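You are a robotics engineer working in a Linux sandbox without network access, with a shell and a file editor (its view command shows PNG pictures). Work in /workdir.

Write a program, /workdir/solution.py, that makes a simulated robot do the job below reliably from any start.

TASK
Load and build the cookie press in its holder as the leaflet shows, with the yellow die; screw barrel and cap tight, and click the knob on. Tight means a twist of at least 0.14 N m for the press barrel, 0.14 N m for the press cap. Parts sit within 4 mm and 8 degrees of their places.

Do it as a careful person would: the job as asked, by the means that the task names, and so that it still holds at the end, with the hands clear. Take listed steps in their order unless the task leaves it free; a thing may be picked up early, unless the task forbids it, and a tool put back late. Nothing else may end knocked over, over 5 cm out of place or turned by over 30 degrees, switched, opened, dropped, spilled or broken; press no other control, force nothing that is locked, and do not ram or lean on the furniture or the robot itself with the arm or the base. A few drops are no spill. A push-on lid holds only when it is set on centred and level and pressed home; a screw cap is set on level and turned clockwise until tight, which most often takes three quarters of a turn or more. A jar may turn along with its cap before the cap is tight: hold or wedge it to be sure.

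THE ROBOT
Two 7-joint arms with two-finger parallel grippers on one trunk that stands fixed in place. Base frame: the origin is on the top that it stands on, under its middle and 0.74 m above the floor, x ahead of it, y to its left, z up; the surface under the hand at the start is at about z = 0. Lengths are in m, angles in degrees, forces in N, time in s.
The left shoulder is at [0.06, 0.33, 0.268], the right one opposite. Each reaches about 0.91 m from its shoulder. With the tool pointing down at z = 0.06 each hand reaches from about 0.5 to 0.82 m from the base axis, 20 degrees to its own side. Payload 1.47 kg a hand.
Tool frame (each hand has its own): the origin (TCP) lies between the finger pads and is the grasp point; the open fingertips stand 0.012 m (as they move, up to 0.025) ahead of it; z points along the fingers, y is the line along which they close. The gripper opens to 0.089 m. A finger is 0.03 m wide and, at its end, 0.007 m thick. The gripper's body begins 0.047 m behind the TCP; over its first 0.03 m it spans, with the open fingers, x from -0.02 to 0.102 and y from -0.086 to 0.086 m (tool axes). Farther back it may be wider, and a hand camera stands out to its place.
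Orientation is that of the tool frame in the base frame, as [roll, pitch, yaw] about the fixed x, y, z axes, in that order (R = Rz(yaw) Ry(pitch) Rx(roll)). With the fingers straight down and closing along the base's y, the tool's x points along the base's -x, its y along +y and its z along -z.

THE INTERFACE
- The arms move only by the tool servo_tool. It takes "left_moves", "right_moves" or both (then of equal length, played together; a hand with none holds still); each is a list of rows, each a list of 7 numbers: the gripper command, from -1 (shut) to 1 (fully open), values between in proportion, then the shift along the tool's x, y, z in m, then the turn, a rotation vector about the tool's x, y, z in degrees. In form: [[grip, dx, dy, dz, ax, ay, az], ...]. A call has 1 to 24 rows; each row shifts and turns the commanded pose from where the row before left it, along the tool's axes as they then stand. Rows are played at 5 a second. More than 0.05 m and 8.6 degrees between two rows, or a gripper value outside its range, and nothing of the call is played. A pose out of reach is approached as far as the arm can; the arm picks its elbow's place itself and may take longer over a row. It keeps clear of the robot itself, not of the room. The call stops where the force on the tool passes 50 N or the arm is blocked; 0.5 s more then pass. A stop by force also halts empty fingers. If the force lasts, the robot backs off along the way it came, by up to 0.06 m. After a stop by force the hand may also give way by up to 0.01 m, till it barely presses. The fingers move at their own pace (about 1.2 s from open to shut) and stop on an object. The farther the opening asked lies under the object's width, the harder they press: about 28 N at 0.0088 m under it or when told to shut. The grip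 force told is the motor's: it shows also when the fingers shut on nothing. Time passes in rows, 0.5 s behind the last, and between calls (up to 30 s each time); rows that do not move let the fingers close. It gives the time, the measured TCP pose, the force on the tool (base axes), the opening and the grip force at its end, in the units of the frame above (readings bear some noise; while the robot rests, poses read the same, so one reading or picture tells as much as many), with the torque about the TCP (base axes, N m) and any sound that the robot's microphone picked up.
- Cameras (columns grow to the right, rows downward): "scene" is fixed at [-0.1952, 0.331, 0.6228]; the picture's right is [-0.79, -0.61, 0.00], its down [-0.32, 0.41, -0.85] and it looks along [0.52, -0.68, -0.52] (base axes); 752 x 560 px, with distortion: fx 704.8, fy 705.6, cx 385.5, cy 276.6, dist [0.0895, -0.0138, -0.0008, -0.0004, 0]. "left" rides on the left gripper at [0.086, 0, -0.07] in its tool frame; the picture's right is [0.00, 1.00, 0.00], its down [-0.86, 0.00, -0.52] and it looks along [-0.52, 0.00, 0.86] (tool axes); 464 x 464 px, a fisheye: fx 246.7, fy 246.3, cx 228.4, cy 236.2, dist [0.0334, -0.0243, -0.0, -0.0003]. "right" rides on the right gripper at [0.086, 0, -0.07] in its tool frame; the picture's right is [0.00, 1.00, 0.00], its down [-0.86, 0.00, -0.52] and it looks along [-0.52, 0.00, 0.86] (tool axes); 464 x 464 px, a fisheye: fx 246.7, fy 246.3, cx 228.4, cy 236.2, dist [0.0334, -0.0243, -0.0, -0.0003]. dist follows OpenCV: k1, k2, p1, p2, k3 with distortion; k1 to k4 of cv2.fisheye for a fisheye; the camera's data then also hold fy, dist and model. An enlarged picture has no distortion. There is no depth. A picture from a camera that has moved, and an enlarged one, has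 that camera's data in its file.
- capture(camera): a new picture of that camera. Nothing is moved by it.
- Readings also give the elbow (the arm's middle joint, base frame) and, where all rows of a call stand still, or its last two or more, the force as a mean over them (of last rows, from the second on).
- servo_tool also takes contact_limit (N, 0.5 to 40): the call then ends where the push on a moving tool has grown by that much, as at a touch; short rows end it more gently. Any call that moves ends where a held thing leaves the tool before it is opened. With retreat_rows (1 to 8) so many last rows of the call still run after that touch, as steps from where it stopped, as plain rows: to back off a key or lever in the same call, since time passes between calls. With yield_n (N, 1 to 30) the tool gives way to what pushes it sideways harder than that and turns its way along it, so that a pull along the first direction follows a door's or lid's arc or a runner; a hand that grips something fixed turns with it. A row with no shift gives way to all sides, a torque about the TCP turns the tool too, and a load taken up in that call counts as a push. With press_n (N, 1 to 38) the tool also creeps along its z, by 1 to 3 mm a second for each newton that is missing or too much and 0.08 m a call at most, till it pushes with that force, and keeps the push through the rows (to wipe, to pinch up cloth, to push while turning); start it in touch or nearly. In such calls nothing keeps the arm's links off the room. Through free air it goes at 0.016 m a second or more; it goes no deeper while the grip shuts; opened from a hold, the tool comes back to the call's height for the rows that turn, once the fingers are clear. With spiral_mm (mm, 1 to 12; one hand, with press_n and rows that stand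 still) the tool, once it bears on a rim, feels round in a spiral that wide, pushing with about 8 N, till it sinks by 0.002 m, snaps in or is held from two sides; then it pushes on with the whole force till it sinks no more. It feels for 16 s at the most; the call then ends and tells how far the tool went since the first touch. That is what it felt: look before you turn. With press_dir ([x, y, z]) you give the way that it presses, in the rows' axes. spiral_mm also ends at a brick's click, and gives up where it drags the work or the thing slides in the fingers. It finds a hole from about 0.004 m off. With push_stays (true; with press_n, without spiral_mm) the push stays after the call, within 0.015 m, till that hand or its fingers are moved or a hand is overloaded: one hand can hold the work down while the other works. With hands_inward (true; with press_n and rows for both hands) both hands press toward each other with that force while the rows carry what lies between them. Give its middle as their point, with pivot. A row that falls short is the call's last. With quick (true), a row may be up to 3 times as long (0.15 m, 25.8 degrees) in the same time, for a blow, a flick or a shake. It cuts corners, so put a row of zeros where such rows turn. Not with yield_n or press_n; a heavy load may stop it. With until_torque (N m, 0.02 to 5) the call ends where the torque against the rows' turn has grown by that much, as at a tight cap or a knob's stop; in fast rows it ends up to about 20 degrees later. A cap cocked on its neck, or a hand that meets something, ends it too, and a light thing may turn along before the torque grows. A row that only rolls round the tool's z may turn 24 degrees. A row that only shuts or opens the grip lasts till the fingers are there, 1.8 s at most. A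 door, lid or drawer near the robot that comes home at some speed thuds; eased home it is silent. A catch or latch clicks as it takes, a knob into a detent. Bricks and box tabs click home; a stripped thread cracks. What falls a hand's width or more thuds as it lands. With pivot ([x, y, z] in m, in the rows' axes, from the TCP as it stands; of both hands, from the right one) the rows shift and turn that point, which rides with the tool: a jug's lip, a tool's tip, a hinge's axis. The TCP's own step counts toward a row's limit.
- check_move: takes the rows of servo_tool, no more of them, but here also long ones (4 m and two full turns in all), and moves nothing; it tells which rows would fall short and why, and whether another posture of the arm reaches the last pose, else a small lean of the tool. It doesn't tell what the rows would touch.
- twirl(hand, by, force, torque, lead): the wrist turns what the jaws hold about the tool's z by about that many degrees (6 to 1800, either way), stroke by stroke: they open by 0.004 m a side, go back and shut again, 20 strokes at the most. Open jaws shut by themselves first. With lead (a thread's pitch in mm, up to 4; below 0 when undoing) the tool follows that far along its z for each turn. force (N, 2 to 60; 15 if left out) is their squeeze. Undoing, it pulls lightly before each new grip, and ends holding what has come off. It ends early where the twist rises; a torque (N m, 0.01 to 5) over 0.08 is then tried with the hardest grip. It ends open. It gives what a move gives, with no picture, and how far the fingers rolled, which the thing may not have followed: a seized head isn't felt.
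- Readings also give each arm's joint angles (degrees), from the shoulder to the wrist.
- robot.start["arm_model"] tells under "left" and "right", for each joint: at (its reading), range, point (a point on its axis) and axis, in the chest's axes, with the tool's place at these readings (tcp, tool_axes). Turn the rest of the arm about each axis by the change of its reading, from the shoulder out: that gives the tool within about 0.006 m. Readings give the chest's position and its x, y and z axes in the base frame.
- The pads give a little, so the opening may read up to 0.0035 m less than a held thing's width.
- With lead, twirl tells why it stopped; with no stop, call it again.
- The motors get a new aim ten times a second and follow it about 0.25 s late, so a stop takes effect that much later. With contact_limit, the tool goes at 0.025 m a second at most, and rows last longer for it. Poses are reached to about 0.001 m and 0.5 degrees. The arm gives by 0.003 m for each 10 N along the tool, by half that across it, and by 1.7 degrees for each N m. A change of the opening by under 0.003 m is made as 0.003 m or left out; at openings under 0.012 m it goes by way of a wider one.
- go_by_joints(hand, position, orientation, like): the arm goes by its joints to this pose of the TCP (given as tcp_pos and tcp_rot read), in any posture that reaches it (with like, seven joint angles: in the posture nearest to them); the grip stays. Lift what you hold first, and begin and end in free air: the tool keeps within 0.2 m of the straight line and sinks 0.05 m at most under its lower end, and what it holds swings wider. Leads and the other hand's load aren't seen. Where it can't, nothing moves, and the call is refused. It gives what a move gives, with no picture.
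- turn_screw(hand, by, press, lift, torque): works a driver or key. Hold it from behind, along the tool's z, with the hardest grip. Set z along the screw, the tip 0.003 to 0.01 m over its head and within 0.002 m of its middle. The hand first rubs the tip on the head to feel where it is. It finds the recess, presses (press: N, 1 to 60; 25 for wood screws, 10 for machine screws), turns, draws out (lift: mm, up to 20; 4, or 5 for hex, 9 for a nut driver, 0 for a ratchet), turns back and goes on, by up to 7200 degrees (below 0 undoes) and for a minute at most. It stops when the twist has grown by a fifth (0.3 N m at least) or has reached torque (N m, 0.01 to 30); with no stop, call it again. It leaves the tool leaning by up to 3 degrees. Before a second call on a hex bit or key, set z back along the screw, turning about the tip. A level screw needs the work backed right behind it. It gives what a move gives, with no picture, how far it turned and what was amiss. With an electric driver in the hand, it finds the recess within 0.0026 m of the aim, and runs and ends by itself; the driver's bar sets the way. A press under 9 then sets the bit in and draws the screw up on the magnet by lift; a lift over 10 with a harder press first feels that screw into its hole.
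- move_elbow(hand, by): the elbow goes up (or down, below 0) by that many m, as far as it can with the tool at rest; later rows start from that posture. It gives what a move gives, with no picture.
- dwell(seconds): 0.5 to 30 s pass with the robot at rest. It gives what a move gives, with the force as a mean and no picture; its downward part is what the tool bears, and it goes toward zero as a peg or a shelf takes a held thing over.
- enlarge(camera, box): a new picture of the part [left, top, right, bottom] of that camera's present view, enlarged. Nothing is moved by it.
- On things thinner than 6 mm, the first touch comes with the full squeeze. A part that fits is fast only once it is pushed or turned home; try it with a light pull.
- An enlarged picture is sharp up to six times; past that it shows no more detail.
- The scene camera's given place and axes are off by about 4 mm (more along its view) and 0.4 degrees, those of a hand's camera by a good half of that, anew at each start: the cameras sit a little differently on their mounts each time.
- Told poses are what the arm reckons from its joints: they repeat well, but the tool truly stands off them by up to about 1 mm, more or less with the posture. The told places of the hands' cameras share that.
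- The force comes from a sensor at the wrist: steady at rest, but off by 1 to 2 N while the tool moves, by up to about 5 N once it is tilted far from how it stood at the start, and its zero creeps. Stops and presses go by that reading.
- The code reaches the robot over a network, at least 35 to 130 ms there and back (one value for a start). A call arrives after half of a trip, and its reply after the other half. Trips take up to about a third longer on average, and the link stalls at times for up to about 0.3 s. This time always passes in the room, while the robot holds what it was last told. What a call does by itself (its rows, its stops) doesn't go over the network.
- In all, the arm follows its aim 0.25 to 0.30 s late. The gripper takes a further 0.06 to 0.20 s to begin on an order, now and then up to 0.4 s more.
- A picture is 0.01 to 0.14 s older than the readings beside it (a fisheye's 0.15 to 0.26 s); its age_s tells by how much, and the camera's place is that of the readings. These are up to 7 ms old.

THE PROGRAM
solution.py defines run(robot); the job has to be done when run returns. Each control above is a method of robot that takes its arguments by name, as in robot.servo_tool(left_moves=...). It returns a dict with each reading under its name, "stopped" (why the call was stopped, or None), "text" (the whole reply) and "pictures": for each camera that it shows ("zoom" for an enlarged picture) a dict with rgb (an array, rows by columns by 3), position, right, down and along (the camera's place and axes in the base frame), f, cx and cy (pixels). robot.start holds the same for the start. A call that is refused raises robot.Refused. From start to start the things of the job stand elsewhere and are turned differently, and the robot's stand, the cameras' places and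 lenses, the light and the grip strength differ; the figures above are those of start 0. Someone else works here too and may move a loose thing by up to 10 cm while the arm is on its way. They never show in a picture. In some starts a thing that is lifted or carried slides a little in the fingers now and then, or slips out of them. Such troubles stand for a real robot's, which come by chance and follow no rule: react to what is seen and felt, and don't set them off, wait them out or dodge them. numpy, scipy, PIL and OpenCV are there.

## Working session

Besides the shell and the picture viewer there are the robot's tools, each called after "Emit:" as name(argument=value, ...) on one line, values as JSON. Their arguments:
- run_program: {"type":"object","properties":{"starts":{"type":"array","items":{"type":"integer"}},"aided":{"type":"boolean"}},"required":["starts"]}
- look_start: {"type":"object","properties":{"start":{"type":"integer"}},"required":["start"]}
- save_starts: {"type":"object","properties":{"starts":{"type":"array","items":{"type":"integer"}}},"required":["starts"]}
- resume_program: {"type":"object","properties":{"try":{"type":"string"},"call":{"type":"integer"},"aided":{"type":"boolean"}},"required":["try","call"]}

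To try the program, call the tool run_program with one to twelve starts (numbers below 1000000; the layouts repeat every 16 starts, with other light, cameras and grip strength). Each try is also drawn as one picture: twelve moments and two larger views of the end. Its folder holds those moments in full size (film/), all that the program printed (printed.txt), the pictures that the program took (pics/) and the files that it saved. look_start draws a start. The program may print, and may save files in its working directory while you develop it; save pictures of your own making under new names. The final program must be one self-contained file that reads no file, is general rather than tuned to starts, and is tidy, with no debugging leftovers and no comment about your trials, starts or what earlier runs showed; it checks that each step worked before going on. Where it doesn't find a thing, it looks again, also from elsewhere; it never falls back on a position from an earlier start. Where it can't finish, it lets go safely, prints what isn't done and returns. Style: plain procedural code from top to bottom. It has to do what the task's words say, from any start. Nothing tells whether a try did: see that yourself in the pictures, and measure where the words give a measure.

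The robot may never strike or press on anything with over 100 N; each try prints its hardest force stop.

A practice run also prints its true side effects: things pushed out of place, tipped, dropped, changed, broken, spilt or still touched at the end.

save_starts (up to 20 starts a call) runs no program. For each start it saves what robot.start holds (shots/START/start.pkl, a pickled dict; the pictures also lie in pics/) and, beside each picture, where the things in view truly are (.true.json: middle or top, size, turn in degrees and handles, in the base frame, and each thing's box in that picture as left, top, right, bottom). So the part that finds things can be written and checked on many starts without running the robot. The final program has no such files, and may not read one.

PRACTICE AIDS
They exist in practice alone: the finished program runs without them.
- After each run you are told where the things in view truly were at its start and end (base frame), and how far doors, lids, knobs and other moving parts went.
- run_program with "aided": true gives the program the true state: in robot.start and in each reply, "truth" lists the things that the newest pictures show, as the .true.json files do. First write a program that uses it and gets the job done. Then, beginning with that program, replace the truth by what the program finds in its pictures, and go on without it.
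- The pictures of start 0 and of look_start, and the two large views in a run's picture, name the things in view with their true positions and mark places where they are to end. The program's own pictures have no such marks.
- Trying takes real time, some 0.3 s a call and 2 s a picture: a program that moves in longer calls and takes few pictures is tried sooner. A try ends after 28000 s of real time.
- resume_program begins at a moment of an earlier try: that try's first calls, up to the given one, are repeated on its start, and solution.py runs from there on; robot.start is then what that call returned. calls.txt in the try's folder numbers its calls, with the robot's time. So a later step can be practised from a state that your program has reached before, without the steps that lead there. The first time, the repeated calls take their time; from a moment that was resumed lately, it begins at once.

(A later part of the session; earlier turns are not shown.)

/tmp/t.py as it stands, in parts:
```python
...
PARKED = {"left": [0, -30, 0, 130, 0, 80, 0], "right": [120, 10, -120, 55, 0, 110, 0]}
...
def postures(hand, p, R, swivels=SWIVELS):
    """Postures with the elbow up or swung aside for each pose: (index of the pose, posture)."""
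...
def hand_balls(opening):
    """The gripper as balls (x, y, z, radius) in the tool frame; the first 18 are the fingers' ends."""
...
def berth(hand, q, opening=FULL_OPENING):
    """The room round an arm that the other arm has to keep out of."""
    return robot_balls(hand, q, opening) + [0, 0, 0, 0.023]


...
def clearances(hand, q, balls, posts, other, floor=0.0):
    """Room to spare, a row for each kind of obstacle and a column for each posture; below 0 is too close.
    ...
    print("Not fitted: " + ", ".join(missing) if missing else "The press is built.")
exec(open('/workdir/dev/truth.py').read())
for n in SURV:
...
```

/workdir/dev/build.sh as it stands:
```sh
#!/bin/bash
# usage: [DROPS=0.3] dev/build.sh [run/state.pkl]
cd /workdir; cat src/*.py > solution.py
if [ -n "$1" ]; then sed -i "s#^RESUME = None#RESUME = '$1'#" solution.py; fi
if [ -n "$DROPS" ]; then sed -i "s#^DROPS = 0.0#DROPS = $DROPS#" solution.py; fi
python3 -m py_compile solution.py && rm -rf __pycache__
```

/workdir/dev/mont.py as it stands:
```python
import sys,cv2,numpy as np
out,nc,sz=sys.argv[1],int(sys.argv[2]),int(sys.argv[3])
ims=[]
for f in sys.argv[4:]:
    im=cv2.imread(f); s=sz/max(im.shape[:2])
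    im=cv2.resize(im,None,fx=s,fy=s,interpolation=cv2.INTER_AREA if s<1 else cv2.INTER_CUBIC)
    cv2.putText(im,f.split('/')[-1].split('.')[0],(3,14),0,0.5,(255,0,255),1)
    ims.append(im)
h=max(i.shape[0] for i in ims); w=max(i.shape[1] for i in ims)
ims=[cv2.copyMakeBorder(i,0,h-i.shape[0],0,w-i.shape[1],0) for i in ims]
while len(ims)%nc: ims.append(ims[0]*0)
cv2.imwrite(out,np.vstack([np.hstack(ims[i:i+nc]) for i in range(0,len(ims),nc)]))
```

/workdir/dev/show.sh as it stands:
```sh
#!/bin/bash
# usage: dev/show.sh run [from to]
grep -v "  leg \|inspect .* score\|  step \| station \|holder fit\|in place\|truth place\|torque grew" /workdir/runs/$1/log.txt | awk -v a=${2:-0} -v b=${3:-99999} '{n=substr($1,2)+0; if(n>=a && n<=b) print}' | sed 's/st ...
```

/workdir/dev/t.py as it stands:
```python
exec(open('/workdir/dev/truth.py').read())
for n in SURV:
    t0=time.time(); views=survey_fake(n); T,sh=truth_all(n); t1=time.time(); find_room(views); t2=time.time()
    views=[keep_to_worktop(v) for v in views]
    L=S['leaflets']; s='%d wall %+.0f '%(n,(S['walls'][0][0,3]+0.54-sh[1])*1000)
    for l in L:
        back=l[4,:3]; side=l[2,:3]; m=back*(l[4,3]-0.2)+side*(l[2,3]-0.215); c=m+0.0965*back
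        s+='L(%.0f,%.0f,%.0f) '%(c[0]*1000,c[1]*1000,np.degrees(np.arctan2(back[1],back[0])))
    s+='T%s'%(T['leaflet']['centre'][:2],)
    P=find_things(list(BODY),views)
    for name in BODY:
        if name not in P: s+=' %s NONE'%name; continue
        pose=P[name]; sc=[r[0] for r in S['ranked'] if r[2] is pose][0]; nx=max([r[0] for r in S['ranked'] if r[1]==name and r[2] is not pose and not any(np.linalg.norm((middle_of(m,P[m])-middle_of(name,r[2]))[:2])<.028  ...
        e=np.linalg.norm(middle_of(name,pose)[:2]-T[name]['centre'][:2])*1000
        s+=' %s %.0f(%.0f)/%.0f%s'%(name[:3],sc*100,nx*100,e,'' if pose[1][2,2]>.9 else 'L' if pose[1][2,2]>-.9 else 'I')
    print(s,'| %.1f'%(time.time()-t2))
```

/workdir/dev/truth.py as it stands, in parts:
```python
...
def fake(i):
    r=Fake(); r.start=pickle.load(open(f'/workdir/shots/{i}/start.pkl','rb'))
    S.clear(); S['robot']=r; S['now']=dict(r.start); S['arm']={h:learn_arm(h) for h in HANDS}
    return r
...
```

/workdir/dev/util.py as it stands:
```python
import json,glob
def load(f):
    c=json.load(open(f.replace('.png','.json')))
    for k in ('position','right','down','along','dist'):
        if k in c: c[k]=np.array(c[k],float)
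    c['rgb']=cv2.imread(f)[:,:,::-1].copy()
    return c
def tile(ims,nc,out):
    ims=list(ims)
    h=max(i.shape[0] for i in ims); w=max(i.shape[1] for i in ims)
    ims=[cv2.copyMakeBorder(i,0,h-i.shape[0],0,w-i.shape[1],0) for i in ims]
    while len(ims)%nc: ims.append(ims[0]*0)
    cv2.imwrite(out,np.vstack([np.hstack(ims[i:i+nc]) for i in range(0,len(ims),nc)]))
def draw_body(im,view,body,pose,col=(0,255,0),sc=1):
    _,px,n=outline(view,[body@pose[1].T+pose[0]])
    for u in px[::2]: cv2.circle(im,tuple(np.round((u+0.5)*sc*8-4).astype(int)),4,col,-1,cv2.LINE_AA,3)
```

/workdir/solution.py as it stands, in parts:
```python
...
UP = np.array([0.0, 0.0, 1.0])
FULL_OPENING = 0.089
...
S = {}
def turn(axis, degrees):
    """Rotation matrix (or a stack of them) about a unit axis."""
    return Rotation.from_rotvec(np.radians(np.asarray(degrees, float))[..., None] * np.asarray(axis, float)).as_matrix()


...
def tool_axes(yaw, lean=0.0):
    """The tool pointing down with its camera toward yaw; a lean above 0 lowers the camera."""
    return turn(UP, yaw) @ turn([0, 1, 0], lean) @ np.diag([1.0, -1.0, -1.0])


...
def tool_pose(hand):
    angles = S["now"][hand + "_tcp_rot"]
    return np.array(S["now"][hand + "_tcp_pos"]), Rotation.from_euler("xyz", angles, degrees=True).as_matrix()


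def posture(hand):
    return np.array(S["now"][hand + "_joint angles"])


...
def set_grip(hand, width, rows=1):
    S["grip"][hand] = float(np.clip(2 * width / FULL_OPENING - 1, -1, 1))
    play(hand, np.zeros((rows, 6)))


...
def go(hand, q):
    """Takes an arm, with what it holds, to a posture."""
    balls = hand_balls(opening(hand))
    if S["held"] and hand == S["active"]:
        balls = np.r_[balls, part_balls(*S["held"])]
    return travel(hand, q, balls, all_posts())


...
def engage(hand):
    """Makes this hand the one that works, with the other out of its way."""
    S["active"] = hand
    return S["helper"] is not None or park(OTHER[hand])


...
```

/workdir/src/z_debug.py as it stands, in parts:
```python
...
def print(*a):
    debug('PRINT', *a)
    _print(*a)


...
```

Emit:
run_program(starts=[14,15,7,5], aided=true)

```text
start 14: the program ran to its end; ended at 836 s after 564 calls; force stops 0; side effects: none; picture: runs/037_start14/film.png
truly, at the start (base frame, m): press ring middle [0.19, -0.165, 0.011], turned 70.0 degrees; press die middle [0.365, -0.217, 0.004], turned -175.0 degrees; cocoa dough middle [0.395, -0.296, 0.014], turned -109.0 degrees; vanilla dough middle [0.209, -0.412, 0.014], turned -9.0 degrees; press piston middle [0.368, -0.003, 0.035], turned -54.0 degrees; press barrel middle [0.342, -0.09, 0.022], turned 93.0 degrees; press cap middle [0.327, -0.378, 0.008], turned -27.0 degrees; press knob middle [0.161, -0.083, 0.012], turned -115.0 degrees; leaflet middle [0.572, -0.14, 0.133], turned -90.0 degrees; press die middle [0.293, 0.06, 0.004], turned -90.0 degrees; round mould cup middle [0.358, 0.195, 0.015], turned -90.0 degrees; hexagon mould cup middle [0.278, 0.195, 0.015], turned -106.0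 degrees; press die middle [0.208, 0.06, 0.004], turned -90.0 degrees; mould button middle [0.388, 0.28, 0.008], turned -90.0 degrees; square mould cup middle [0.198, 0.203, 0.015], turned -98.0 degrees; leaflet middle [0.572, 0.39, 0.133], turned -90.0 degrees
truly, at the end (base frame, m): press ring middle [0.278, -0.14, 0.023], turned -92.0 degrees; press die middle [0.278, -0.14, 0.02], turned 148.0 degrees; cocoa dough middle [0.277, -0.139, 0.038], turned -49.0 degrees; vanilla dough middle [0.277, -0.139, 0.066], turned -4.0 degrees; press piston middle [0.278, -0.139, 0.115], turned -71.0 degrees; press barrel middle [0.278, -0.14, 0.069], turned -51.0 degrees; press cap middle [0.278, -0.14, 0.111], turned 6.0 degrees; press knob middle [0.278, -0.139, 0.152], turned -160.0 degrees; leaflet middle [0.572, 0.39, 0.133], turned -90.0 degrees; mould button middle [0.388, 0.28, 0.008], turned -90.0 degrees; round mould cup middle [0.358, 0.195, 0.015], turned -90.0 degrees; hexagon mould cup middle [0.278, 0.195, 0.015], turned -106.0 degrees; mould button middle [0.193, 0.32, 0.008], turned -90.0 degrees; mould spring middle [0.193, 0.38, 0.01], turned -90.0 degrees; mould button middle [0.193, 0.262, 0.008], turned -90.0 degrees; square mould cup middle [0.198, 0.203, 0.015], turned -98.0 degrees
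The barrel's thread doesn't take; turning it end for end
The press is built.

start 15: the program ran to its end; ended at 1645 s after 1262 calls; force stops 0; side effects: none; picture: runs/037_start15/film.png
truly, at the start (base frame, m): press ring middle [0.182, -0.285, 0.011], turned 58.0 degrees; press die middle [0.389, -0.084, 0.004], turned -33.0 degrees; cocoa dough middle [0.288, -0.298, 0.014], turned -39.0 degrees; vanilla dough middle [0.215, -0.364, 0.014], turned -155.0 degrees; press piston middle [0.298, -0.409, 0.035], turned -51.0 degrees; press barrel middle [0.471, 0.009, 0.022], turned 93.0 degrees; press cap middle [0.195, -0.079, 0.008], turned -157.0 degrees; press die middle [0.343, 0.01, 0.004], turned -90.0 degrees; leaflet middle [0.583, -0.268, 0.133], turned -92.0 degrees; round mould cup middle [0.408, 0.145, 0.015], turned -90.0 degrees; hexagon mould cup middle [0.328, 0.145, 0.015], turned -106.0 degrees; press die middle [0.258, 0.01, 0.004], turned -90.0 degrees; mould button middle [0.438, 0.23, 0.008], turned -90.0 degrees; square mould cup middle [0.248, 0.153, 0.015], turned -98.0 degrees; mould button middle [0.243, 0.212, 0.008], turned -90.0 degrees; leaflet middle [0.622, 0.34, 0.133], turned -90.0 degrees
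truly, at the end (base frame, m): press ring middle [0.328, -0.19, 0.023], turned 147.0 degrees; press die middle [0.328, -0.189, 0.02], turned -6.0 degrees; cocoa dough middle [0.33, -0.189, 0.038], turned 73.0 degrees; vanilla dough middle [0.328, -0.19, 0.066], turned 165.0 degrees; press piston middle [0.328, -0.19, 0.115], turned -5.0 degrees; press barrel middle [0.328, -0.19, 0.069], turned 39.0 degrees; press cap middle [0.328, -0.19, 0.111], turned 156.0 degrees; press knob middle [0.116, -0.423, 0.012], turned 61.0 degrees; leaflet middle [0.622, 0.34, 0.133], turned -90.0 degrees; mould button middle [0.438, 0.23, 0.008], turned -90.0 degrees; mould button middle [0.243, 0.27, 0.008], turned -90.0 degrees; round mould cup middle [0.408, 0.145, 0.015], turned -90.0 degrees; hexagon mould cup middle [0.328, 0.145, 0.015], turned -106.0 degrees; mould button middle [0.243, 0.212, 0.008], turned -90.0 degrees; square stamp middle [0.408, 0.527, 0.032], turned -81.0 degrees; round stamp middle [0.328, 0.535, 0.032], turned -90.0 degrees
The barrel's thread doesn't take; turning it end for end
Missed the cocoa
Looking for the cocoa
Missed the vanilla
Looking for the vanilla
Drawing the knob into the open
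Looking for the knob
Drawing the knob into the open
Looking for the knob
Drawing the knob into the open
Looking for the knob
Drawing the knob into the open
Looking for the knob
Looking for the knob
Looking for the knob
Looking for the knob
Looking for the knob
Looking for the knob
Looking for the knob
Looking for the knob
Looking for the knob
Looking for the knob
Looking for the knob
Looking for the knob
Looking for the knob
Not fitted: knob

start 7: the program ran to its end; ended at 860 s after 557 calls; force stops 0; side effects: none; picture: runs/037_start7/film.png
truly, at the start (base frame, m): press ring middle [0.113, -0.016, 0.011], turned 45.0 degrees; press die middle [0.111, -0.196, 0.004], turned 34.0 degrees; cocoa dough middle [0.473, -0.043, 0.014], turned 165.0 degrees; vanilla dough middle [0.388, -0.301, 0.014], turned 178.0 degrees; press piston middle [0.362, -0.363, 0.035], turned -39.0 degrees; press barrel middle [0.246, -0.18, 0.022], turned 63.0 degrees; press cap middle [0.28, -0.353, 0.008], turned -155.0 degrees; press knob middle [0.208, -0.363, 0.012], turned -77.0 degrees; leaflet middle [0.621, -0.163, 0.133], turned -90.0 degrees; press die middle [0.343, 0.01, 0.004], turned -90.0 degrees; round mould cup middle [0.408, 0.145, 0.015], turned -90.0 degrees; hexagon mould cup middle [0.328, 0.145, 0.015], turned -106.0 degrees; mould button middle [0.438, 0.23, 0.008], turned -90.0 degrees; press die middle [0.258, 0.01, 0.004], turned -90.0 degrees; square mould cup middle [0.248, 0.153, 0.015], turned -98.0 degrees; leaflet middle [0.622, 0.34, 0.133], turned -90.0 degrees
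truly, at the end (base frame, m): press ring middle [0.328, -0.19, 0.023], turned -152.0 degrees; press die middle [0.328, -0.189, 0.02], turned 175.0 degrees; cocoa dough middle [0.329, -0.189, 0.038], turned -168.0 degrees; vanilla dough middle [0.327, -0.189, 0.066], turned -87.0 degrees; press piston middle [0.328, -0.189, 0.115], turned 44.0 degrees; press barrel middle [0.328, -0.19, 0.068], turned -18.0 degrees; press cap middle [0.328, -0.19, 0.11], turned -11.0 degrees; press knob middle [0.328, -0.189, 0.152], turned -32.0 degrees; leaflet middle [0.622, 0.34, 0.133], turned -90.0 degrees; mould button middle [0.438, 0.23, 0.008], turned -90.0 degrees; mould spring middle [0.243, 0.33, 0.01], turned -90.0 degrees; mould button middle [0.243, 0.27, 0.008], turned -90.0 degrees; round mould cup middle [0.408, 0.145, 0.015], turned -90.0 degrees; hexagon mould cup middle [0.328, 0.145, 0.015], turned -106.0 degrees; mould button middle [0.243, 0.212, 0.008], turned -90.0 degrees; square stamp middle [0.408, 0.527, 0.032], turned -81.0 degrees
Missed the barrel
Looking for the barrel
The press is built.

start 5: the program ran to its end; ended at 997 s after 660 calls; force stops 0; side effects: none; picture: runs/037_start5/film.png
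truly, at the start (base frame, m): press ring middle [0.189, -0.07, 0.011], turned -123.0 degrees; press die middle [0.181, -0.31, 0.004], turned 64.0 degrees; cocoa dough middle [0.458, -0.259, 0.014], turned 133.0 degrees; vanilla dough middle [0.279, -0.399, 0.014], turned -164.0 degrees; press piston middle [0.453, -0.331, 0.035], turned -34.0 degrees; press barrel middle [0.301, -0.072, 0.022], turned 72.0 degrees; press cap middle [0.358, -0.43, 0.008], turned -169.0 degrees; press knob middle [0.441, -0.038, 0.012], turned -160.0 degrees; leaflet middle [0.603, -0.192, 0.133], turned -90.0 degrees; press die middle [0.343, 0.01, 0.004], turned -90.0 degrees; round mould cup middle [0.408, 0.145, 0.015], turned -90.0 degrees; press die middle [0.258, 0.01, 0.004], turned -90.0 degrees; hexagon mould cup middle [0.328, 0.145, 0.015], turned -106.0 degrees; mould button middle [0.438, 0.23, 0.008], turned -90.0 degrees; square mould cup middle [0.248, 0.153, 0.015], turned -98.0 degrees; mould button middle [0.243, 0.212, 0.008], turned -90.0 degrees
truly, at the end (base frame, m): press ring middle [0.328, -0.19, 0.023], turned 28.0 degrees; cocoa dough middle [0.328, -0.19, 0.038], turned -158.0 degrees; vanilla dough middle [0.328, -0.191, 0.066], turned -60.0 degrees; press piston middle [0.328, -0.189, 0.115], turned -37.0 degrees; press barrel middle [0.328, -0.19, 0.069], turned -13.0 degrees; press cap middle [0.328, -0.19, 0.111], turned -95.0 degrees; press knob middle [0.328, -0.189, 0.152], turned 155.0 degrees; leaflet middle [0.622, 0.34, 0.133], turned -90.0 degrees; mould button middle [0.438, 0.23, 0.008], turned -90.0 degrees; mould button middle [0.243, 0.27, 0.008], turned -90.0 degrees; round mould cup middle [0.408, 0.145, 0.015], turned -90.0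 degrees; hexagon mould cup middle [0.328, 0.145, 0.015], turned -106.0 degrees; mould button middle [0.243, 0.212, 0.008], turned -90.0 degrees; square stamp middle [0.408, 0.527, 0.032], turned -81.0 degrees; round stamp middle [0.328, 0.535, 0.032], turned -90.0 degrees; square mould cup middle [0.248, 0.153, 0.015], turned -98.0 degrees
Looking for the barrel
The barrel has slipped out
Looking for the barrel
The barrel's thread doesn't take; turning it end for end
Missed the piston
Looking for the piston
The press is built.
```

```bash
cd /workdir; grep -n "====" runs/037_start15/log.txt | tr '\n' ' '; echo; k=$(grep "==== knob" runs/037_start15/log.txt | head -1 | sed 's/\[\([0-9]*\)\].*/\1/'); W=170 dev/show.sh 037_start15 $k $((k+330)) | uniq -f1 | head -90
```

```text
6:[49] ==== ring 76.4 22:[111] ==== die 164.3 32:[144] ==== barrel 209.3 42:[180] ==== barrel 261.5 51:[185] ==== barrel 267.6 78:[263] ==== cocoa 386.1 85:[287] ==== cocoa 414.3 96:[337] ==== vanilla 479.7 118:[429] ==== piston 599.0 129:[466] ==== cap 648.4 152:[538] ==== knob 753.0 227:[788] ==== knob 938.4 262:[1035] ==== knob 1298.5 279:[1235] ==== knob 1594.4 282:[1260] ==== knob 1632.8 283:[1260] ==== knob 1632.8 284:[1260] ==== knob 1632.8 285:[1260] ==== knob 1632.8 
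[538] ==== knob 753.0
[538] pick knob right lean 30 [-52. -48.  20. 169.   1.  85. -28.]
[541] REFUSED right [-22. -41.  14. 160.   1.  78.  22.] [-52. -48.  20. 169.   1.  85. -28.]
[545] REFUSED right [-42. -46.  16. 167.   0.  83. -14.] [-52. -48.  20. 169.   1.  85. -28.]
[551] REFUSED right [-50. -53.  16. 168.   2.  83. -26.] [-52. -48.  20. 169.   1.  85. -28.]
[555] REFUSED right [-49. -49.  16. 169.   0.  84. -25.] [-52. -48.  20. 169.   1.  85. -28.]
[561] REFUSED right [-47. -54.  14. 170.   2.  86. -27.] [-52. -48.  20. 169.   1.  85. -28.]
[564] REFUSED right [-48. -51.  15. 170.   0.  85. -26.] [-51. -50.  18. 170.   1.  85. -27.]
[568] NO WAY right [-47. -51.  15. 170.   0.  85. -26.] [-52. -48.  20. 169.   1.  85. -28.]
[568] pick knob right lean 30 [-67. -55.  36. 169.  12.  86. -40.]
[569] REFUSED right [-47. -51.  15. 170.   0.  85. -26.] [-67. -55.  36. 169.  12.  86. -40.]
[570] REFUSED right [-47. -51.  15. 170.   0.  85. -26.] [-52. -52.  21. 170.   3.  85. -29.]
[575] REFUSED right [-47. -51.  15. 170.   0.  85. -26.] [-57. -53.  26. 169.   6.  86. -33.]
[580] REFUSED right [-47. -51.  15. 170.   0.  85. -26.] [-62. -54.  31. 169.   9.  86. -36.]
[586] REFUSED right [-55. -52.  24. 166.   5.  86. -34.] [-67. -55.  36. 169.  12.  86. -40.]
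[590] REFUSED right [-61. -53.  30. 168.   8.  86. -36.] [-67. -55.  36. 169.  12.  86. -40.]
[596] REFUSED right [-68. -52.  34. 167.  17.  86. -29.] [-67. -55.  36. 169.  12.  86. -40.]
[600] REFUSED right [-65. -53.  33. 169.  12.  86. -35.] [-67. -55.  36. 169.  12.  86. -40.]
[604] NO WAY right [-65. -53.  33. 169.  10.  86. -36.] [-67. -55.  36. 169.  12.  86. -40.]
[604] pick knob right lean 30 [-34. -46.   0. 169.  -9.  85. -16.]
[605] REFUSED right [-65. -53.  33. 169.  10.  86. -36.] [-34. -46.   0. 169.  -9.  85. -16.]
[607] REFUSED right [-55. -50.  23. 169.   4.  86. -30.] [-49. -49.  17. 169.   1.  86. -26.]
[612] REFUSED right [-55. -50.  23. 169.   4.  86. -30.] [-42. -48.   9. 169.  -4.  85. -21.]
[617] REFUSED right [-55. -50.  23. 169.   4.  86. -30.] [-34. -46.   0. 169.  -9.  85. -16.]
[623] REFUSED right [-46. -49.   9. 168.   2.  83.  -5.] [-34. -46.   0. 169.  -9.  85. -16.]
[627] REFUSED right [-37. -47.   3. 169.  -6.  85. -13.] [-34. -46.   0. 169.  -9.  85. -16.]
[632] REFUSED right [-36. -46.   3. 169.  -7.  85. -16.] [-29. -51.   7. 172.  -6.  85.  -7.]
[633] REFUSED right [-36. -46.   3. 169.  -7.  85. -16.] [-35. -47.   4. 170.  -7.  85. -13.]
[637] NO WAY right [-36. -46.   3. 169.  -7.  85. -15.] [-34. -46.   0. 169.  -9.  85. -16.]
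[637] pick knob right lean -30 [-34. -46.   0. 169.  -9.  85. 164.]
[639] REFUSED right [-32. -51.  14. 166.  -3.  82.  46.] [-34. -46.   0. 169.  -9.  85. 164.]
[642] REFUSED right [-34. -49.   8. 168.  -5.  84. 105.] [-33. -47.   4. 168.  -7.  85. 135.]
[648] REFUSED right [-37. -46.  11. 168.  -5.  82. 114.] [-34. -46.   0. 169.  -9.  85. 164.]
[649] REFUSED right [-37. -46.  11. 168.  -5.  82. 114.] [-36. -46.   8. 169.  -6.  83. 127.]
[655] REFUSED right [-35. -46.  11. 171.  -8.  80. 149.] [-34. -46.   0. 169.  -9.  85. 164.]
[658] REFUSED right [-35. -46.   7. 170.  -8.  82. 156.] [-34. -46.   3. 170.  -9.  84. 161.]
[662] NO WAY right [-36. -47.   7. 170.  -8.  83. 156.] [-34. -46.   0. 169.  -9.  85. 164.]
[662] pick knob right lean -30 [-52. -48.  20. 169.   1.  85. 153.]
[663] REFUSED right [-36. -47.   7. 170.  -8.  83. 156.] [-52. -48.  20. 169.   1.  85. 153.]
[664] REFUSED right [-36. -47.   7. 170.  -8.  83. 156.] [-40. -47.  10. 170.  -5.  83. 155.]
[669] REFUSED right [-36. -47.   7. 170.  -8.  83. 156.] [-42. -53.   9. 165.   0.  82. 168.]
[670] REFUSED right [-36. -47.   7. 170.  -8.  83. 156.] [-38. -48.   7. 169.  -6.  83. 159.]
[675] REFUSED right [-60. -54.  30. 169.   9.  83. 142.] [-39. -50.   8. 168.  -4.  83. 162.]
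[682] REFUSED right [-43. -53.  10. 165.   1.  82. 167.] [-52. -48.  20. 169.   1.  85. 153.]
[684] REFUSED right [-46. -52.  12. 166.   1.  83. 163.] [-48. -51.  15. 167.   1.  83. 160.]
[689] REFUSED right [-74. -62.  41. 166.  19.  88. 139.] [-50. -49.  17. 168.   1.  84. 156.]
[694] REFUSED right [-73. -61.  41. 168.  17.  88. 137.] [-52. -48.  20. 169.   1.  85. 153.]
[700] REFUSED right [-65. -55.  29. 164.   8.  89. 146.] [-52. -48.  20. 169.   1.  85. 153.]
[702] REFUSED right [-61. -54.  27. 166.   6.  88. 148.] [-58. -52.  24. 167.   5.  87. 150.]
[705] REFUSED right [-62. -53.  28. 166.   7.  87. 146.] [-55. -50.  22. 168.   3.  86. 151.]
[710] REFUSED right [-73. -59.  40. 168.  15.  88. 137.] [-52. -48.  20. 169.   1.  85. 153.]
[714] NO WAY right [-73. -58.  40. 168.  15.  88. 137.] [-52. -48.  20. 169.   1.  85. 153.]
[714] pick knob right lean -30 [-67. -55.  36. 169.  12.  86. 140.]
[715] REFUSED right [-73. -58.  40. 168.  15.  88. 137.] [-67. -55.  36. 169.  12.  86. 140.]
[716] REFUSED right [-73. -58.  40. 168.  15.  88. 137.] [-72. -58.  39. 168.  14.  88. 138.]
[721] REFUSED right [-78. -62.  46. 167.  19.  90. 132.] [-70. -57.  38. 168.  13.  87. 138.]
[726] REFUSED right [-78. -62.  46. 168.  19.  90. 132.] [-69. -56.  37. 169.  12.  87. 139.]
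[732] REFUSED right [-64. -53.  35. 163.  17.  89. 145.] [-67. -55.  36. 169.  12.  86. 140.]
[735] REFUSED right [-65. -54.  35. 166.  14.  87. 143.] [-67. -54.  36. 168.  13.  87. 142.]
[740] REFUSED right [-71. -57.  40. 167.  16.  88. 138.] [-67. -55.  36. 169.  12.  86. 140.]
[746] REFUSED right [-72. -60.  37. 163.  13.  91. 131.] [-67. -55.  36. 169.  12.  86. 140.]
[750] REFUSED right [-68. -55.  36. 168.  12.  87. 139.] [-67. -55.  36. 169.  12.  86. 140.]
[754] NO WAY right [-68. -56.  36. 168.  12.  87. 139.] [-67. -55.  36. 169.  12.  86. 140.]
[754] pick knob right lean -45 [-63. -38.  45. 164.   3.  85. 145.]
[755] REFUSED right [-68. -56.  36. 168.  12.  87. 139.] [-63. -38.  45. 164.   3.  85. 145.]
[756] REFUSED right [-68. -56.  36. 168.  12.  87. 139.] [-66. -51.  38. 167.   9.  87. 141.]
[761] REFUSED right [-68. -55.  36. 168.  12.  87. 139.] [-65. -47.  41. 166.   7.  86. 142.]
[767] REFUSED right [-66. -43.  42. 163.   8.  85. 148.] [-63. -38.  45. 164.   3.  85. 145.]
[770] REFUSED right [-64. -40.  43. 163.   5.  85. 147.] [-64. -39.  44. 164.   4.  85. 146.]
[776] REFUSED right [-61. -35.  42. 162.  -3.  84. 131.] [-63. -38.  45. 164.   3.  85. 145.]
[778] REFUSED right [-61. -36.  43. 163.  -2.  84. 135.] [-62. -37.  44. 163.  -0.  85. 138.]
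[782] NO WAY right [-62. -36.  43. 163.  -1.  84. 136.] [-63. -38.  45. 164.   3.  85. 145.]
[782] PRINT Drawing the knob into the open
[786]    truth inspect knob error [6.3 5.8 0. ] tilt 0 yaw 62.0 
[787] dragged 8.4 r [0.1282, -0.4169, 0.0606] yaw -165.3 F [0.7, 0.2, -0.3] Tz -0.02 w 0.0 22.3  
[788] ==== knob 938.4
[788] PRINT Looking for the knob
[813] things knob 124 -419 1;
[813] PRINT Drawing the knob into the open
[822]    truth inspect knob error [6.4 5.1 0. ] tilt 0 yaw 62.0 
[823] dragged 7.4 r [0.128, -0.4177, 0.0596] yaw -165.0 F [0.3, 0.3, -0.4] Tz 0.0 w 0.0 23.1  
[824] PRINT Looking for the knob
[849] things knob 125 -419 1;
[849] pick knob right lean 30 [ -8. -52. -18. 170. -22.  90. -10.]
[857] REFUSED right [  6. -35. -18. 146. -14.  98.   2.] [ -8. -52. -18. 170. -22.  90. -10.]
[861] REFUSED right [ -5. -48. -17. 164. -20.  92.  -7.] [ -8. -52. -18. 170. -22.  90. -10.]
[867] REFUSED right [ -1. -54. -14. 167. -23.  93.  -5.] [ -8. -52. -18. 170. -22.  90. -10.]
```

```bash
cd /workdir; cat > dev/x2.py <<'EOF'

def fit_knob():
    hand = "right"
    engage(hand)
    rng = np.random.default_rng(1)
    out = []
    foot = S["arm"][hand]["foot"]
    for sign, q0 in ((1, [-22, -30, 0, 155, 0, 70, -20]), (-1, [-22, -30, 0, 155, 0, 70, 120])):
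        go(hand, q0)
        for width in (0.0, FULL_OPENING):
            set_grip(hand, width)
            p0, R0 = tool_pose(hand)
            for k in range(130):
                bearing = rng.uniform(-50, 10)
                p = foot + rng.uniform(0.08, 0.16) * turn(UP, bearing)[:, 0] + rng.choice([0.035, 0.07, 0.135]) * UP
                lean = rng.uniform(10, 60)
                aside = rng.uniform(-60, 60)
                R = tool_axes(bearing + aside + (0 if sign > 0 else 180), sign * lean)
                row = [S["grip"][hand]] + list(map(float, np.r_[R0.T @ (p - p0), Rotation.from_matrix(R0.T @ R).as_rotvec(degrees=True)]))
                try:
                    text = S["robot"].check_move(right_moves=[row])["text"]
                except S["robot"].Refused as e:
                    text = "REFUSED " + str(e)
                out.append((posture(hand), width, p, R, text))
    pickle.dump(out, open("probe.pkl", "wb"))
    S["built"].append("knob")
    return True
EOF
dev/build.sh 033_start15/s452_knob.pkl; cat dev/x2.py >> solution.py; python3 dev/mont.py v/a.png 2 464 runs/037_start15/d786_inspect_knob.jpg runs/037_start15/d822_inspect_knob.jpg
```

```text
(no output)
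```

Emit:
resume_program(try="033_start15", call=452)

```text
start 15: the program ran to its end; ended at 687 s after 533 calls; force stops 0; side effects: none; picture: runs/038_start15/film.png
truly, at the start (base frame, m): press ring middle [0.182, -0.285, 0.011], turned 58.0 degrees; press die middle [0.389, -0.084, 0.004], turned -33.0 degrees; cocoa dough middle [0.288, -0.298, 0.014], turned -39.0 degrees; vanilla dough middle [0.215, -0.364, 0.014], turned -155.0 degrees; press piston middle [0.298, -0.409, 0.035], turned -51.0 degrees; press barrel middle [0.471, 0.009, 0.022], turned 93.0 degrees; press cap middle [0.195, -0.079, 0.008], turned -157.0 degrees; press die middle [0.343, 0.01, 0.004], turned -90.0 degrees; leaflet middle [0.583, -0.268, 0.133], turned -92.0 degrees; round mould cup middle [0.408, 0.145, 0.015], turned -90.0 degrees; hexagon mould cup middle [0.328, 0.145, 0.015], turned -106.0 degrees; press die middle [0.258, 0.01, 0.004], turned -90.0 degrees; mould button middle [0.438, 0.23, 0.008], turned -90.0 degrees; square mould cup middle [0.248, 0.153, 0.015], turned -98.0 degrees; mould button middle [0.243, 0.212, 0.008], turned -90.0 degrees; leaflet middle [0.622, 0.34, 0.133], turned -90.0 degrees
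truly, at the end (base frame, m): press ring middle [0.328, -0.19, 0.023], turned 147.0 degrees; press die middle [0.328, -0.189, 0.02], turned -4.0 degrees; cocoa dough middle [0.328, -0.191, 0.038], turned 81.0 degrees; vanilla dough middle [0.328, -0.191, 0.066], turned 178.0 degrees; press piston middle [0.329, -0.19, 0.115], turned -6.0 degrees; press barrel middle [0.328, -0.19, 0.068], turned -62.0 degrees; press cap middle [0.328, -0.19, 0.11], turned 158.0 degrees; press knob middle [0.118, -0.424, 0.012], turned 62.0 degrees; leaflet middle [0.622, 0.34, 0.133], turned -90.0 degrees; mould button middle [0.438, 0.23, 0.008], turned -90.0 degrees; mould spring middle [0.243, 0.33, 0.01], turned -90.0 degrees; mould button middle [0.243, 0.27, 0.008], turned -90.0 degrees; round mould cup middle [0.408, 0.145, 0.015], turned -90.0 degrees; hexagon mould cup middle [0.328, 0.145, 0.015], turned -106.0 degrees; mould button middle [0.243, 0.212, 0.008], turned -90.0 degrees; square stamp middle [0.408, 0.527, 0.032], turned -81.0 degrees
The press is built.
```

View /workdir/v/a.png

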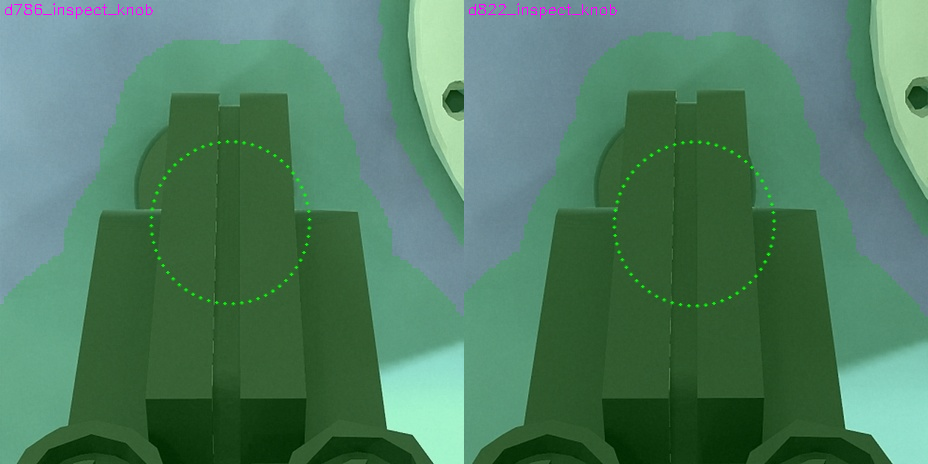

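```bash
cd /workdir; cat > dev/t18.py <<'EOF'
exec(open('/workdir/dev/truth.py').read())
import collections,re
fake(15); S.update(pickle.load(open('/workdir/runs/033_start15/s452_knob.pkl','rb')))
D=pickle.load(open('/workdir/runs/038_start15/probe.pkl','rb'))
print(collections.Counter(re.sub(r'[-0-9.]+','#',d[4])[:230] for d in D).most_common(8))
print([d[4] for d in D if 'every' not in d[4]][:3])
foot=S['arm']['right']['foot']; rows=[]
for q0,w,p,R,text in D:
    idx,q=postures('right',p,R[None],[0,-15,15])
    if not len(q): continue
    c=[clearances('right',q,hand_balls(o),[],berth('left',PARKED['left']))[[5,6]].max(1)*1000 for o in (0.0,FULL_OPENING)]
    rows.append((w,'every' in text,p[2],*c[0],*c[1]))
rows=np.array(rows); np.save('/tmp/rows.npy',rows)
import matplotlib; matplotlib.use('Agg'); import matplotlib.pyplot as plt
f,ax=plt.subplots(2,2,figsize=(12,10))
for i,w in enumerate((0.0,FULL_OPENING)):
    r=rows[rows[:,0]==w]
    for j in (0,1):
        ax[i,j].scatter(r[:,3+2*j],r[:,4+2*j],c=np.where(r[:,1],'g','r'),s=r[:,2]*300); ax[i,j].set_title('jaws %.3f model %s'%(w,('shut','open')[j])); ax[i,j].grid(); ax[i,j].set_xlabel('self'); ax[i,j].set_ylabel('fingers')
plt.savefig('v/a.png',dpi=90)
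EOF
cat src/[a-i]_*.py dev/t18.py > /tmp/t.py; python3 /tmp/t.py
```

```text
[('every row is in reach', 274), ("right hand would fall short: row # (row #: the arm would meet the robot's body; short by # m and # degrees; no clear posture reaches the last pose from here)", 131), ("right hand would fall short: row # (row #: the arm would meet the robot's body; short by # m and # degrees; no clear posture reaches the last pose from here; it does with the tool turned by [#, #, #] degrees about the base axes)", 88), ("right hand would fall short: row # (row #: the arm would meet the robot's body; short by # m and # degrees; another posture of the arm reaches the last pose)", 21), ('right hand would fall short: row # (row #: joint # at its end (# is at the shoulder); short by # m and # degrees; no clear posture reaches the last pose from here)', 2), ('right hand would fall short: row # (row #: joint #, # at its end (# is at the shoulder); short by # m and # degrees; no clear posture reaches the last pose from here)', 2), ('right hand would fall short: row # (row #: joint # at its end (# is at the shoulder); short by # m and # degrees; no clear posture reaches the last pose from here; it does with the tool turned by [#, #, #] degrees about the base a', 1), ('right hand would fall short: row # (row #: joint #, # at its end (# is at the shoulder); short by # m and # degrees; no clear posture reaches the last pose from here; it does with the tool turned by [#, #, #] degrees about the bas', 1)]
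["right hand would fall short: row 1 (row 1: the arm would meet the robot's body; short by 0.018 m and 7.0 degrees; no clear posture reaches the last pose from here)", "right hand would fall short: row 1 (row 1: the arm would meet the robot's body; short by 0.024 m and 5.0 degrees; no clear posture reaches the last pose from here)", "right hand would fall short: row 1 (row 1: the arm would meet the robot's body; short by 0.026 m and 3.0 degrees; no clear posture reaches the last pose from here)"]Traceback (most recent call last):
  File "/tmp/t.py", line 1902, in <module>
    import matplotlib; matplotlib.use('Agg'); import matplotlib.pyplot as plt
    ^^^^^^^^^^^^^^^^^
ModuleNotFoundError: No module named 'matplotlib'
```

```bash
cd /workdir; cat > /tmp/p.py <<'EOF'
import numpy as np,cv2
rows=np.load('/tmp/rows.npy'); im=np.full((1000,1200,3),255,np.uint8)
for i,w in enumerate((0.0,0.089)):
    r=rows[rows[:,0]==w]
    for j in (0,1):
        ox,oy=600*j+180,500*i+350
        for t in range(-30,81,10):
            cv2.line(im,(ox+t*5,oy-340),(ox+t*5,oy+140),(0,0,0) if t==0 else (220,220,220)); 
            if -28<t<68: cv2.line(im,(ox-170,oy-t*5),(ox+410,oy-t*5),(0,0,0) if t==0 else (220,220,220))
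        for x in r: cv2.circle(im,(int(ox+min(x[3+2*j],80)*5),int(oy-min(x[4+2*j],66)*5)),int(2+x[2]*30),(0,160,0) if x[1] else (0,0,255),-1)
        cv2.putText(im,'jaws %.3f model %s'%(w,('shut','open')[j]),(ox-170,oy-325),0,0.6,(0,0,0),1)
cv2.imwrite('v/a.png',im)
EOF
python3 /tmp/p.py
```

```text
(no output)
```

View /workdir/v/a.png

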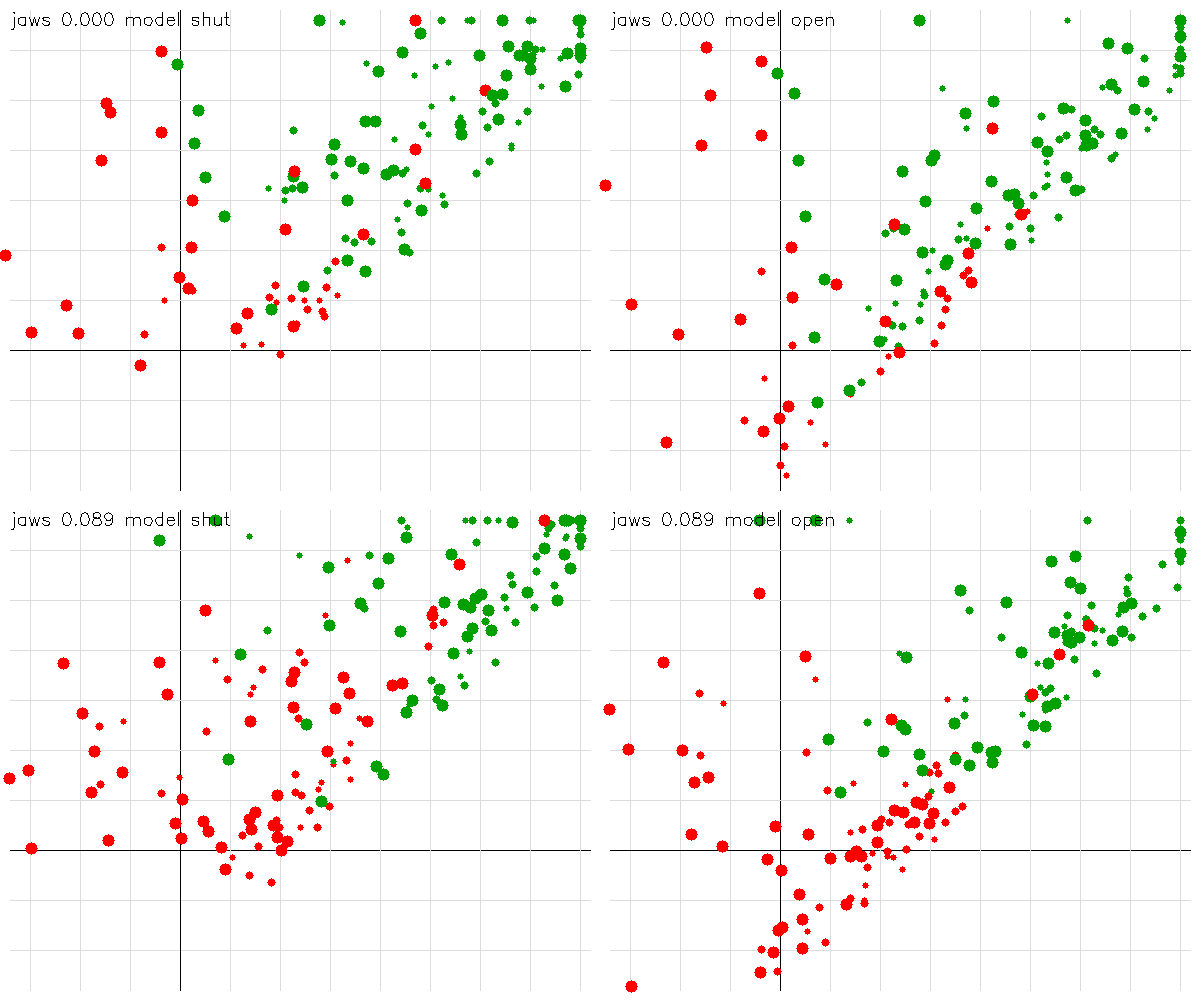

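```bash
cd /workdir; W=170 dev/show.sh 037_start15 868 1262 | grep -v REFUSED | uniq -f1 | head -60; W=170 dev/show.sh 037_start15 263 430 | grep -v REFUSED | uniq -f1 | head -50
```

```text
[886] NO WAY right [ -6. -50. -15. 169. -21.  88. -13.] [ -8. -52. -18. 170. -22.  90. -10.]
[886] PRINT Drawing the knob into the open
[890]    truth inspect knob error [6.8 5.3 0. ] tilt 0 yaw 62.0 
[891] dragged 7.0 r [0.1286, -0.4181, 0.0592] yaw -164.9 F [0.3, 0.5, 0.0] Tz 0.03 w 0.0 22.3  
[892] PRINT Looking for the knob
[921] things knob 125 -419 1;
[921] PRINT Drawing the knob into the open
[931]    truth inspect knob error [6.7 4.5 0. ] tilt 0 yaw 62.0 
[932] drag from [ 0.039 -0.01   0.   ] 0.3 r [0.1289, -0.4203, 0.0525] yaw 165.6 F [0.4, 0.4, 1.8] Tz 0.01 w 0.0 14.6 STOP22 
[933] dragged -2.4 r [0.1679, -0.4301, 0.0498] yaw 165.6 F [0.0, 0.1, 0.7] Tz -0.01 w 0.0 15.1  
[934] PRINT Looking for the knob
[960] things knob 123 -418 1;
[960] PRINT Looking for the knob
[985] things knob 122 -419 1;
[985] PRINT Looking for the knob
[1010] things knob 122 -417 1;
[1010] PRINT Looking for the knob
[1035] things knob 122 -419 1;
[1035] ==== knob 1298.5
[1035] PRINT Looking for the knob
[1060] things knob 122 -418 1;
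[1060] PRINT Looking for the knob
[1085] things knob 122 -419 1;
[1085] PRINT Looking for the knob
[1110] things knob 122 -419 1;
[1110] PRINT Looking for the knob
[1135] things knob 122 -419 1;
[1135] PRINT Looking for the knob
[1160] things knob 122 -418 1;
[1160] PRINT Looking for the knob
[1185] things knob 123 -419 1;
[1185] PRINT Looking for the knob
[1210] things knob 122 -419 1;
[1210] PRINT Looking for the knob
[1235] things knob 122 -418 1;
[1235] ==== knob 1594.4
[1235] PRINT Looking for the knob
[1260] things knob 122 -418 1;
[1260] ==== knob 1632.8
[1262] PRINT Not fitted: knob
[263] ==== cocoa 386.1
[263] pick cocoa left lean -0 [  54.   48.   27.   64.  -21.   72. -115.]
[266]    truth inspect cocoa error [ 1.1 -0.3  0. ] tilt 0 yaw -39.0 
[277] gripped l [0.2894, -0.2976, 0.0418] yaw 165.4 F [0.5, 0.4, 0.3] Tz 0.0 w 0.0319 0.1  
[286] missed l [0.2895, -0.2976, 0.0418] yaw 165.4 F [0.5, 0.3, 0.4] Tz 0.0 w 0.0499 0.1  
[286] PRINT Missed the cocoa
[287] ==== cocoa 414.3
[287] PRINT Looking for the cocoa
[311] things cap 196 -79 1; vanilla 216 -365 1; piston 299 -409 1; knob 124 -418 1; cocoa 309 -349 1;
[311] pick cocoa right lean -0 [ -4. -41.   0. 166.   0.  55. 101.]
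[314]    truth inspect cocoa error [ 0.6 -0.1  0. ] tilt 0 yaw -34.0 
[325] gripped r [0.308, -0.3477, 0.0414] yaw -104.8 F [-0.1, -0.2, 0.9] Tz -0.01 w 0.0323 1.4  
[330]    truth hold cocoa error [-0.2  0.5 -0. ] tilt 0 yaw 71.0 true slide [ 0.2  0.5 -0. ]
[332] lowered cocoa to 97.6 r [0.3285, -0.1901, 0.139] yaw 0.3 F [0.0, -0.7, 0.1] Tz -0.01 w 0.0323 1.2  
[337] ==== vanilla 479.7
[337] pick vanilla right lean -15 [-31. -52.  19. 169.  14.  76. 169.]
[341]    truth inspect vanilla error [ 1.5 -0.3  0. ] tilt 0 yaw -155.0 
[351] missed r [0.2124, -0.363, 0.0572] yaw 165.1 F [0.2, -0.4, 0.4] Tz -0.03 w 0.0499 0.1  
[351] PRINT Missed the vanilla
[352] PRINT Looking for the vanilla
[377] things cap 196 -79 1; piston 299 -409 1; knob 124 -418 1; vanilla 216 -365 1;
[377] pick vanilla left lean 15 [ 59.  53.  27.  61.  -9.  62. 123.]
[381]    truth inspect vanilla error [ 1.1 -0.4  0. ] tilt 0 yaw -155.0 
[392] gripped l [0.2133, -0.3671, 0.0291] yaw 45.1 F [0.3, 0.4, 0.5] Tz 0.0 w 0.0323 1.4  
[397]    truth hold vanilla error [ 1.   0.1 -0.8] tilt 1 yaw 120.0 true slide [-0.9  0.7 -0.6]
[399] set down -1.3 l [0.2067, -0.1876, 0.0283] yaw -40.3 F [0.4, 0.1, -0.2] Tz 0.02 w 0.0323 1.1 STOP16 
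[401] pick vanilla left lean -0 [ 47.  21.  30. 107. -12.  55.  42.]
[404]    truth inspect vanilla error [0.8 0.1 0. ] tilt 0 yaw 120.0 
[414] gripped l [0.2098, -0.1899, 0.0413] yaw -40.0 F [0.4, 0.2, 0.6] Tz 0.01 w 0.0323 1.4  
[418]    truth hold vanilla error [ 1.5  0.1 -0. ] tilt 0 yaw 160.0 true slide [-1.5  0.1 -0. ]
[424] lowered vanilla to 98.5 l [0.3293, -0.1902, 0.1399] yaw -0.2 F [0.6, 0.3, -0.1] Tz -0.01 w 0.0323 1.3  
[429] ==== piston 599.0
[429] pick piston right lean -0 [-18. -44.   0. 161.   0.  62.  -3.]
```

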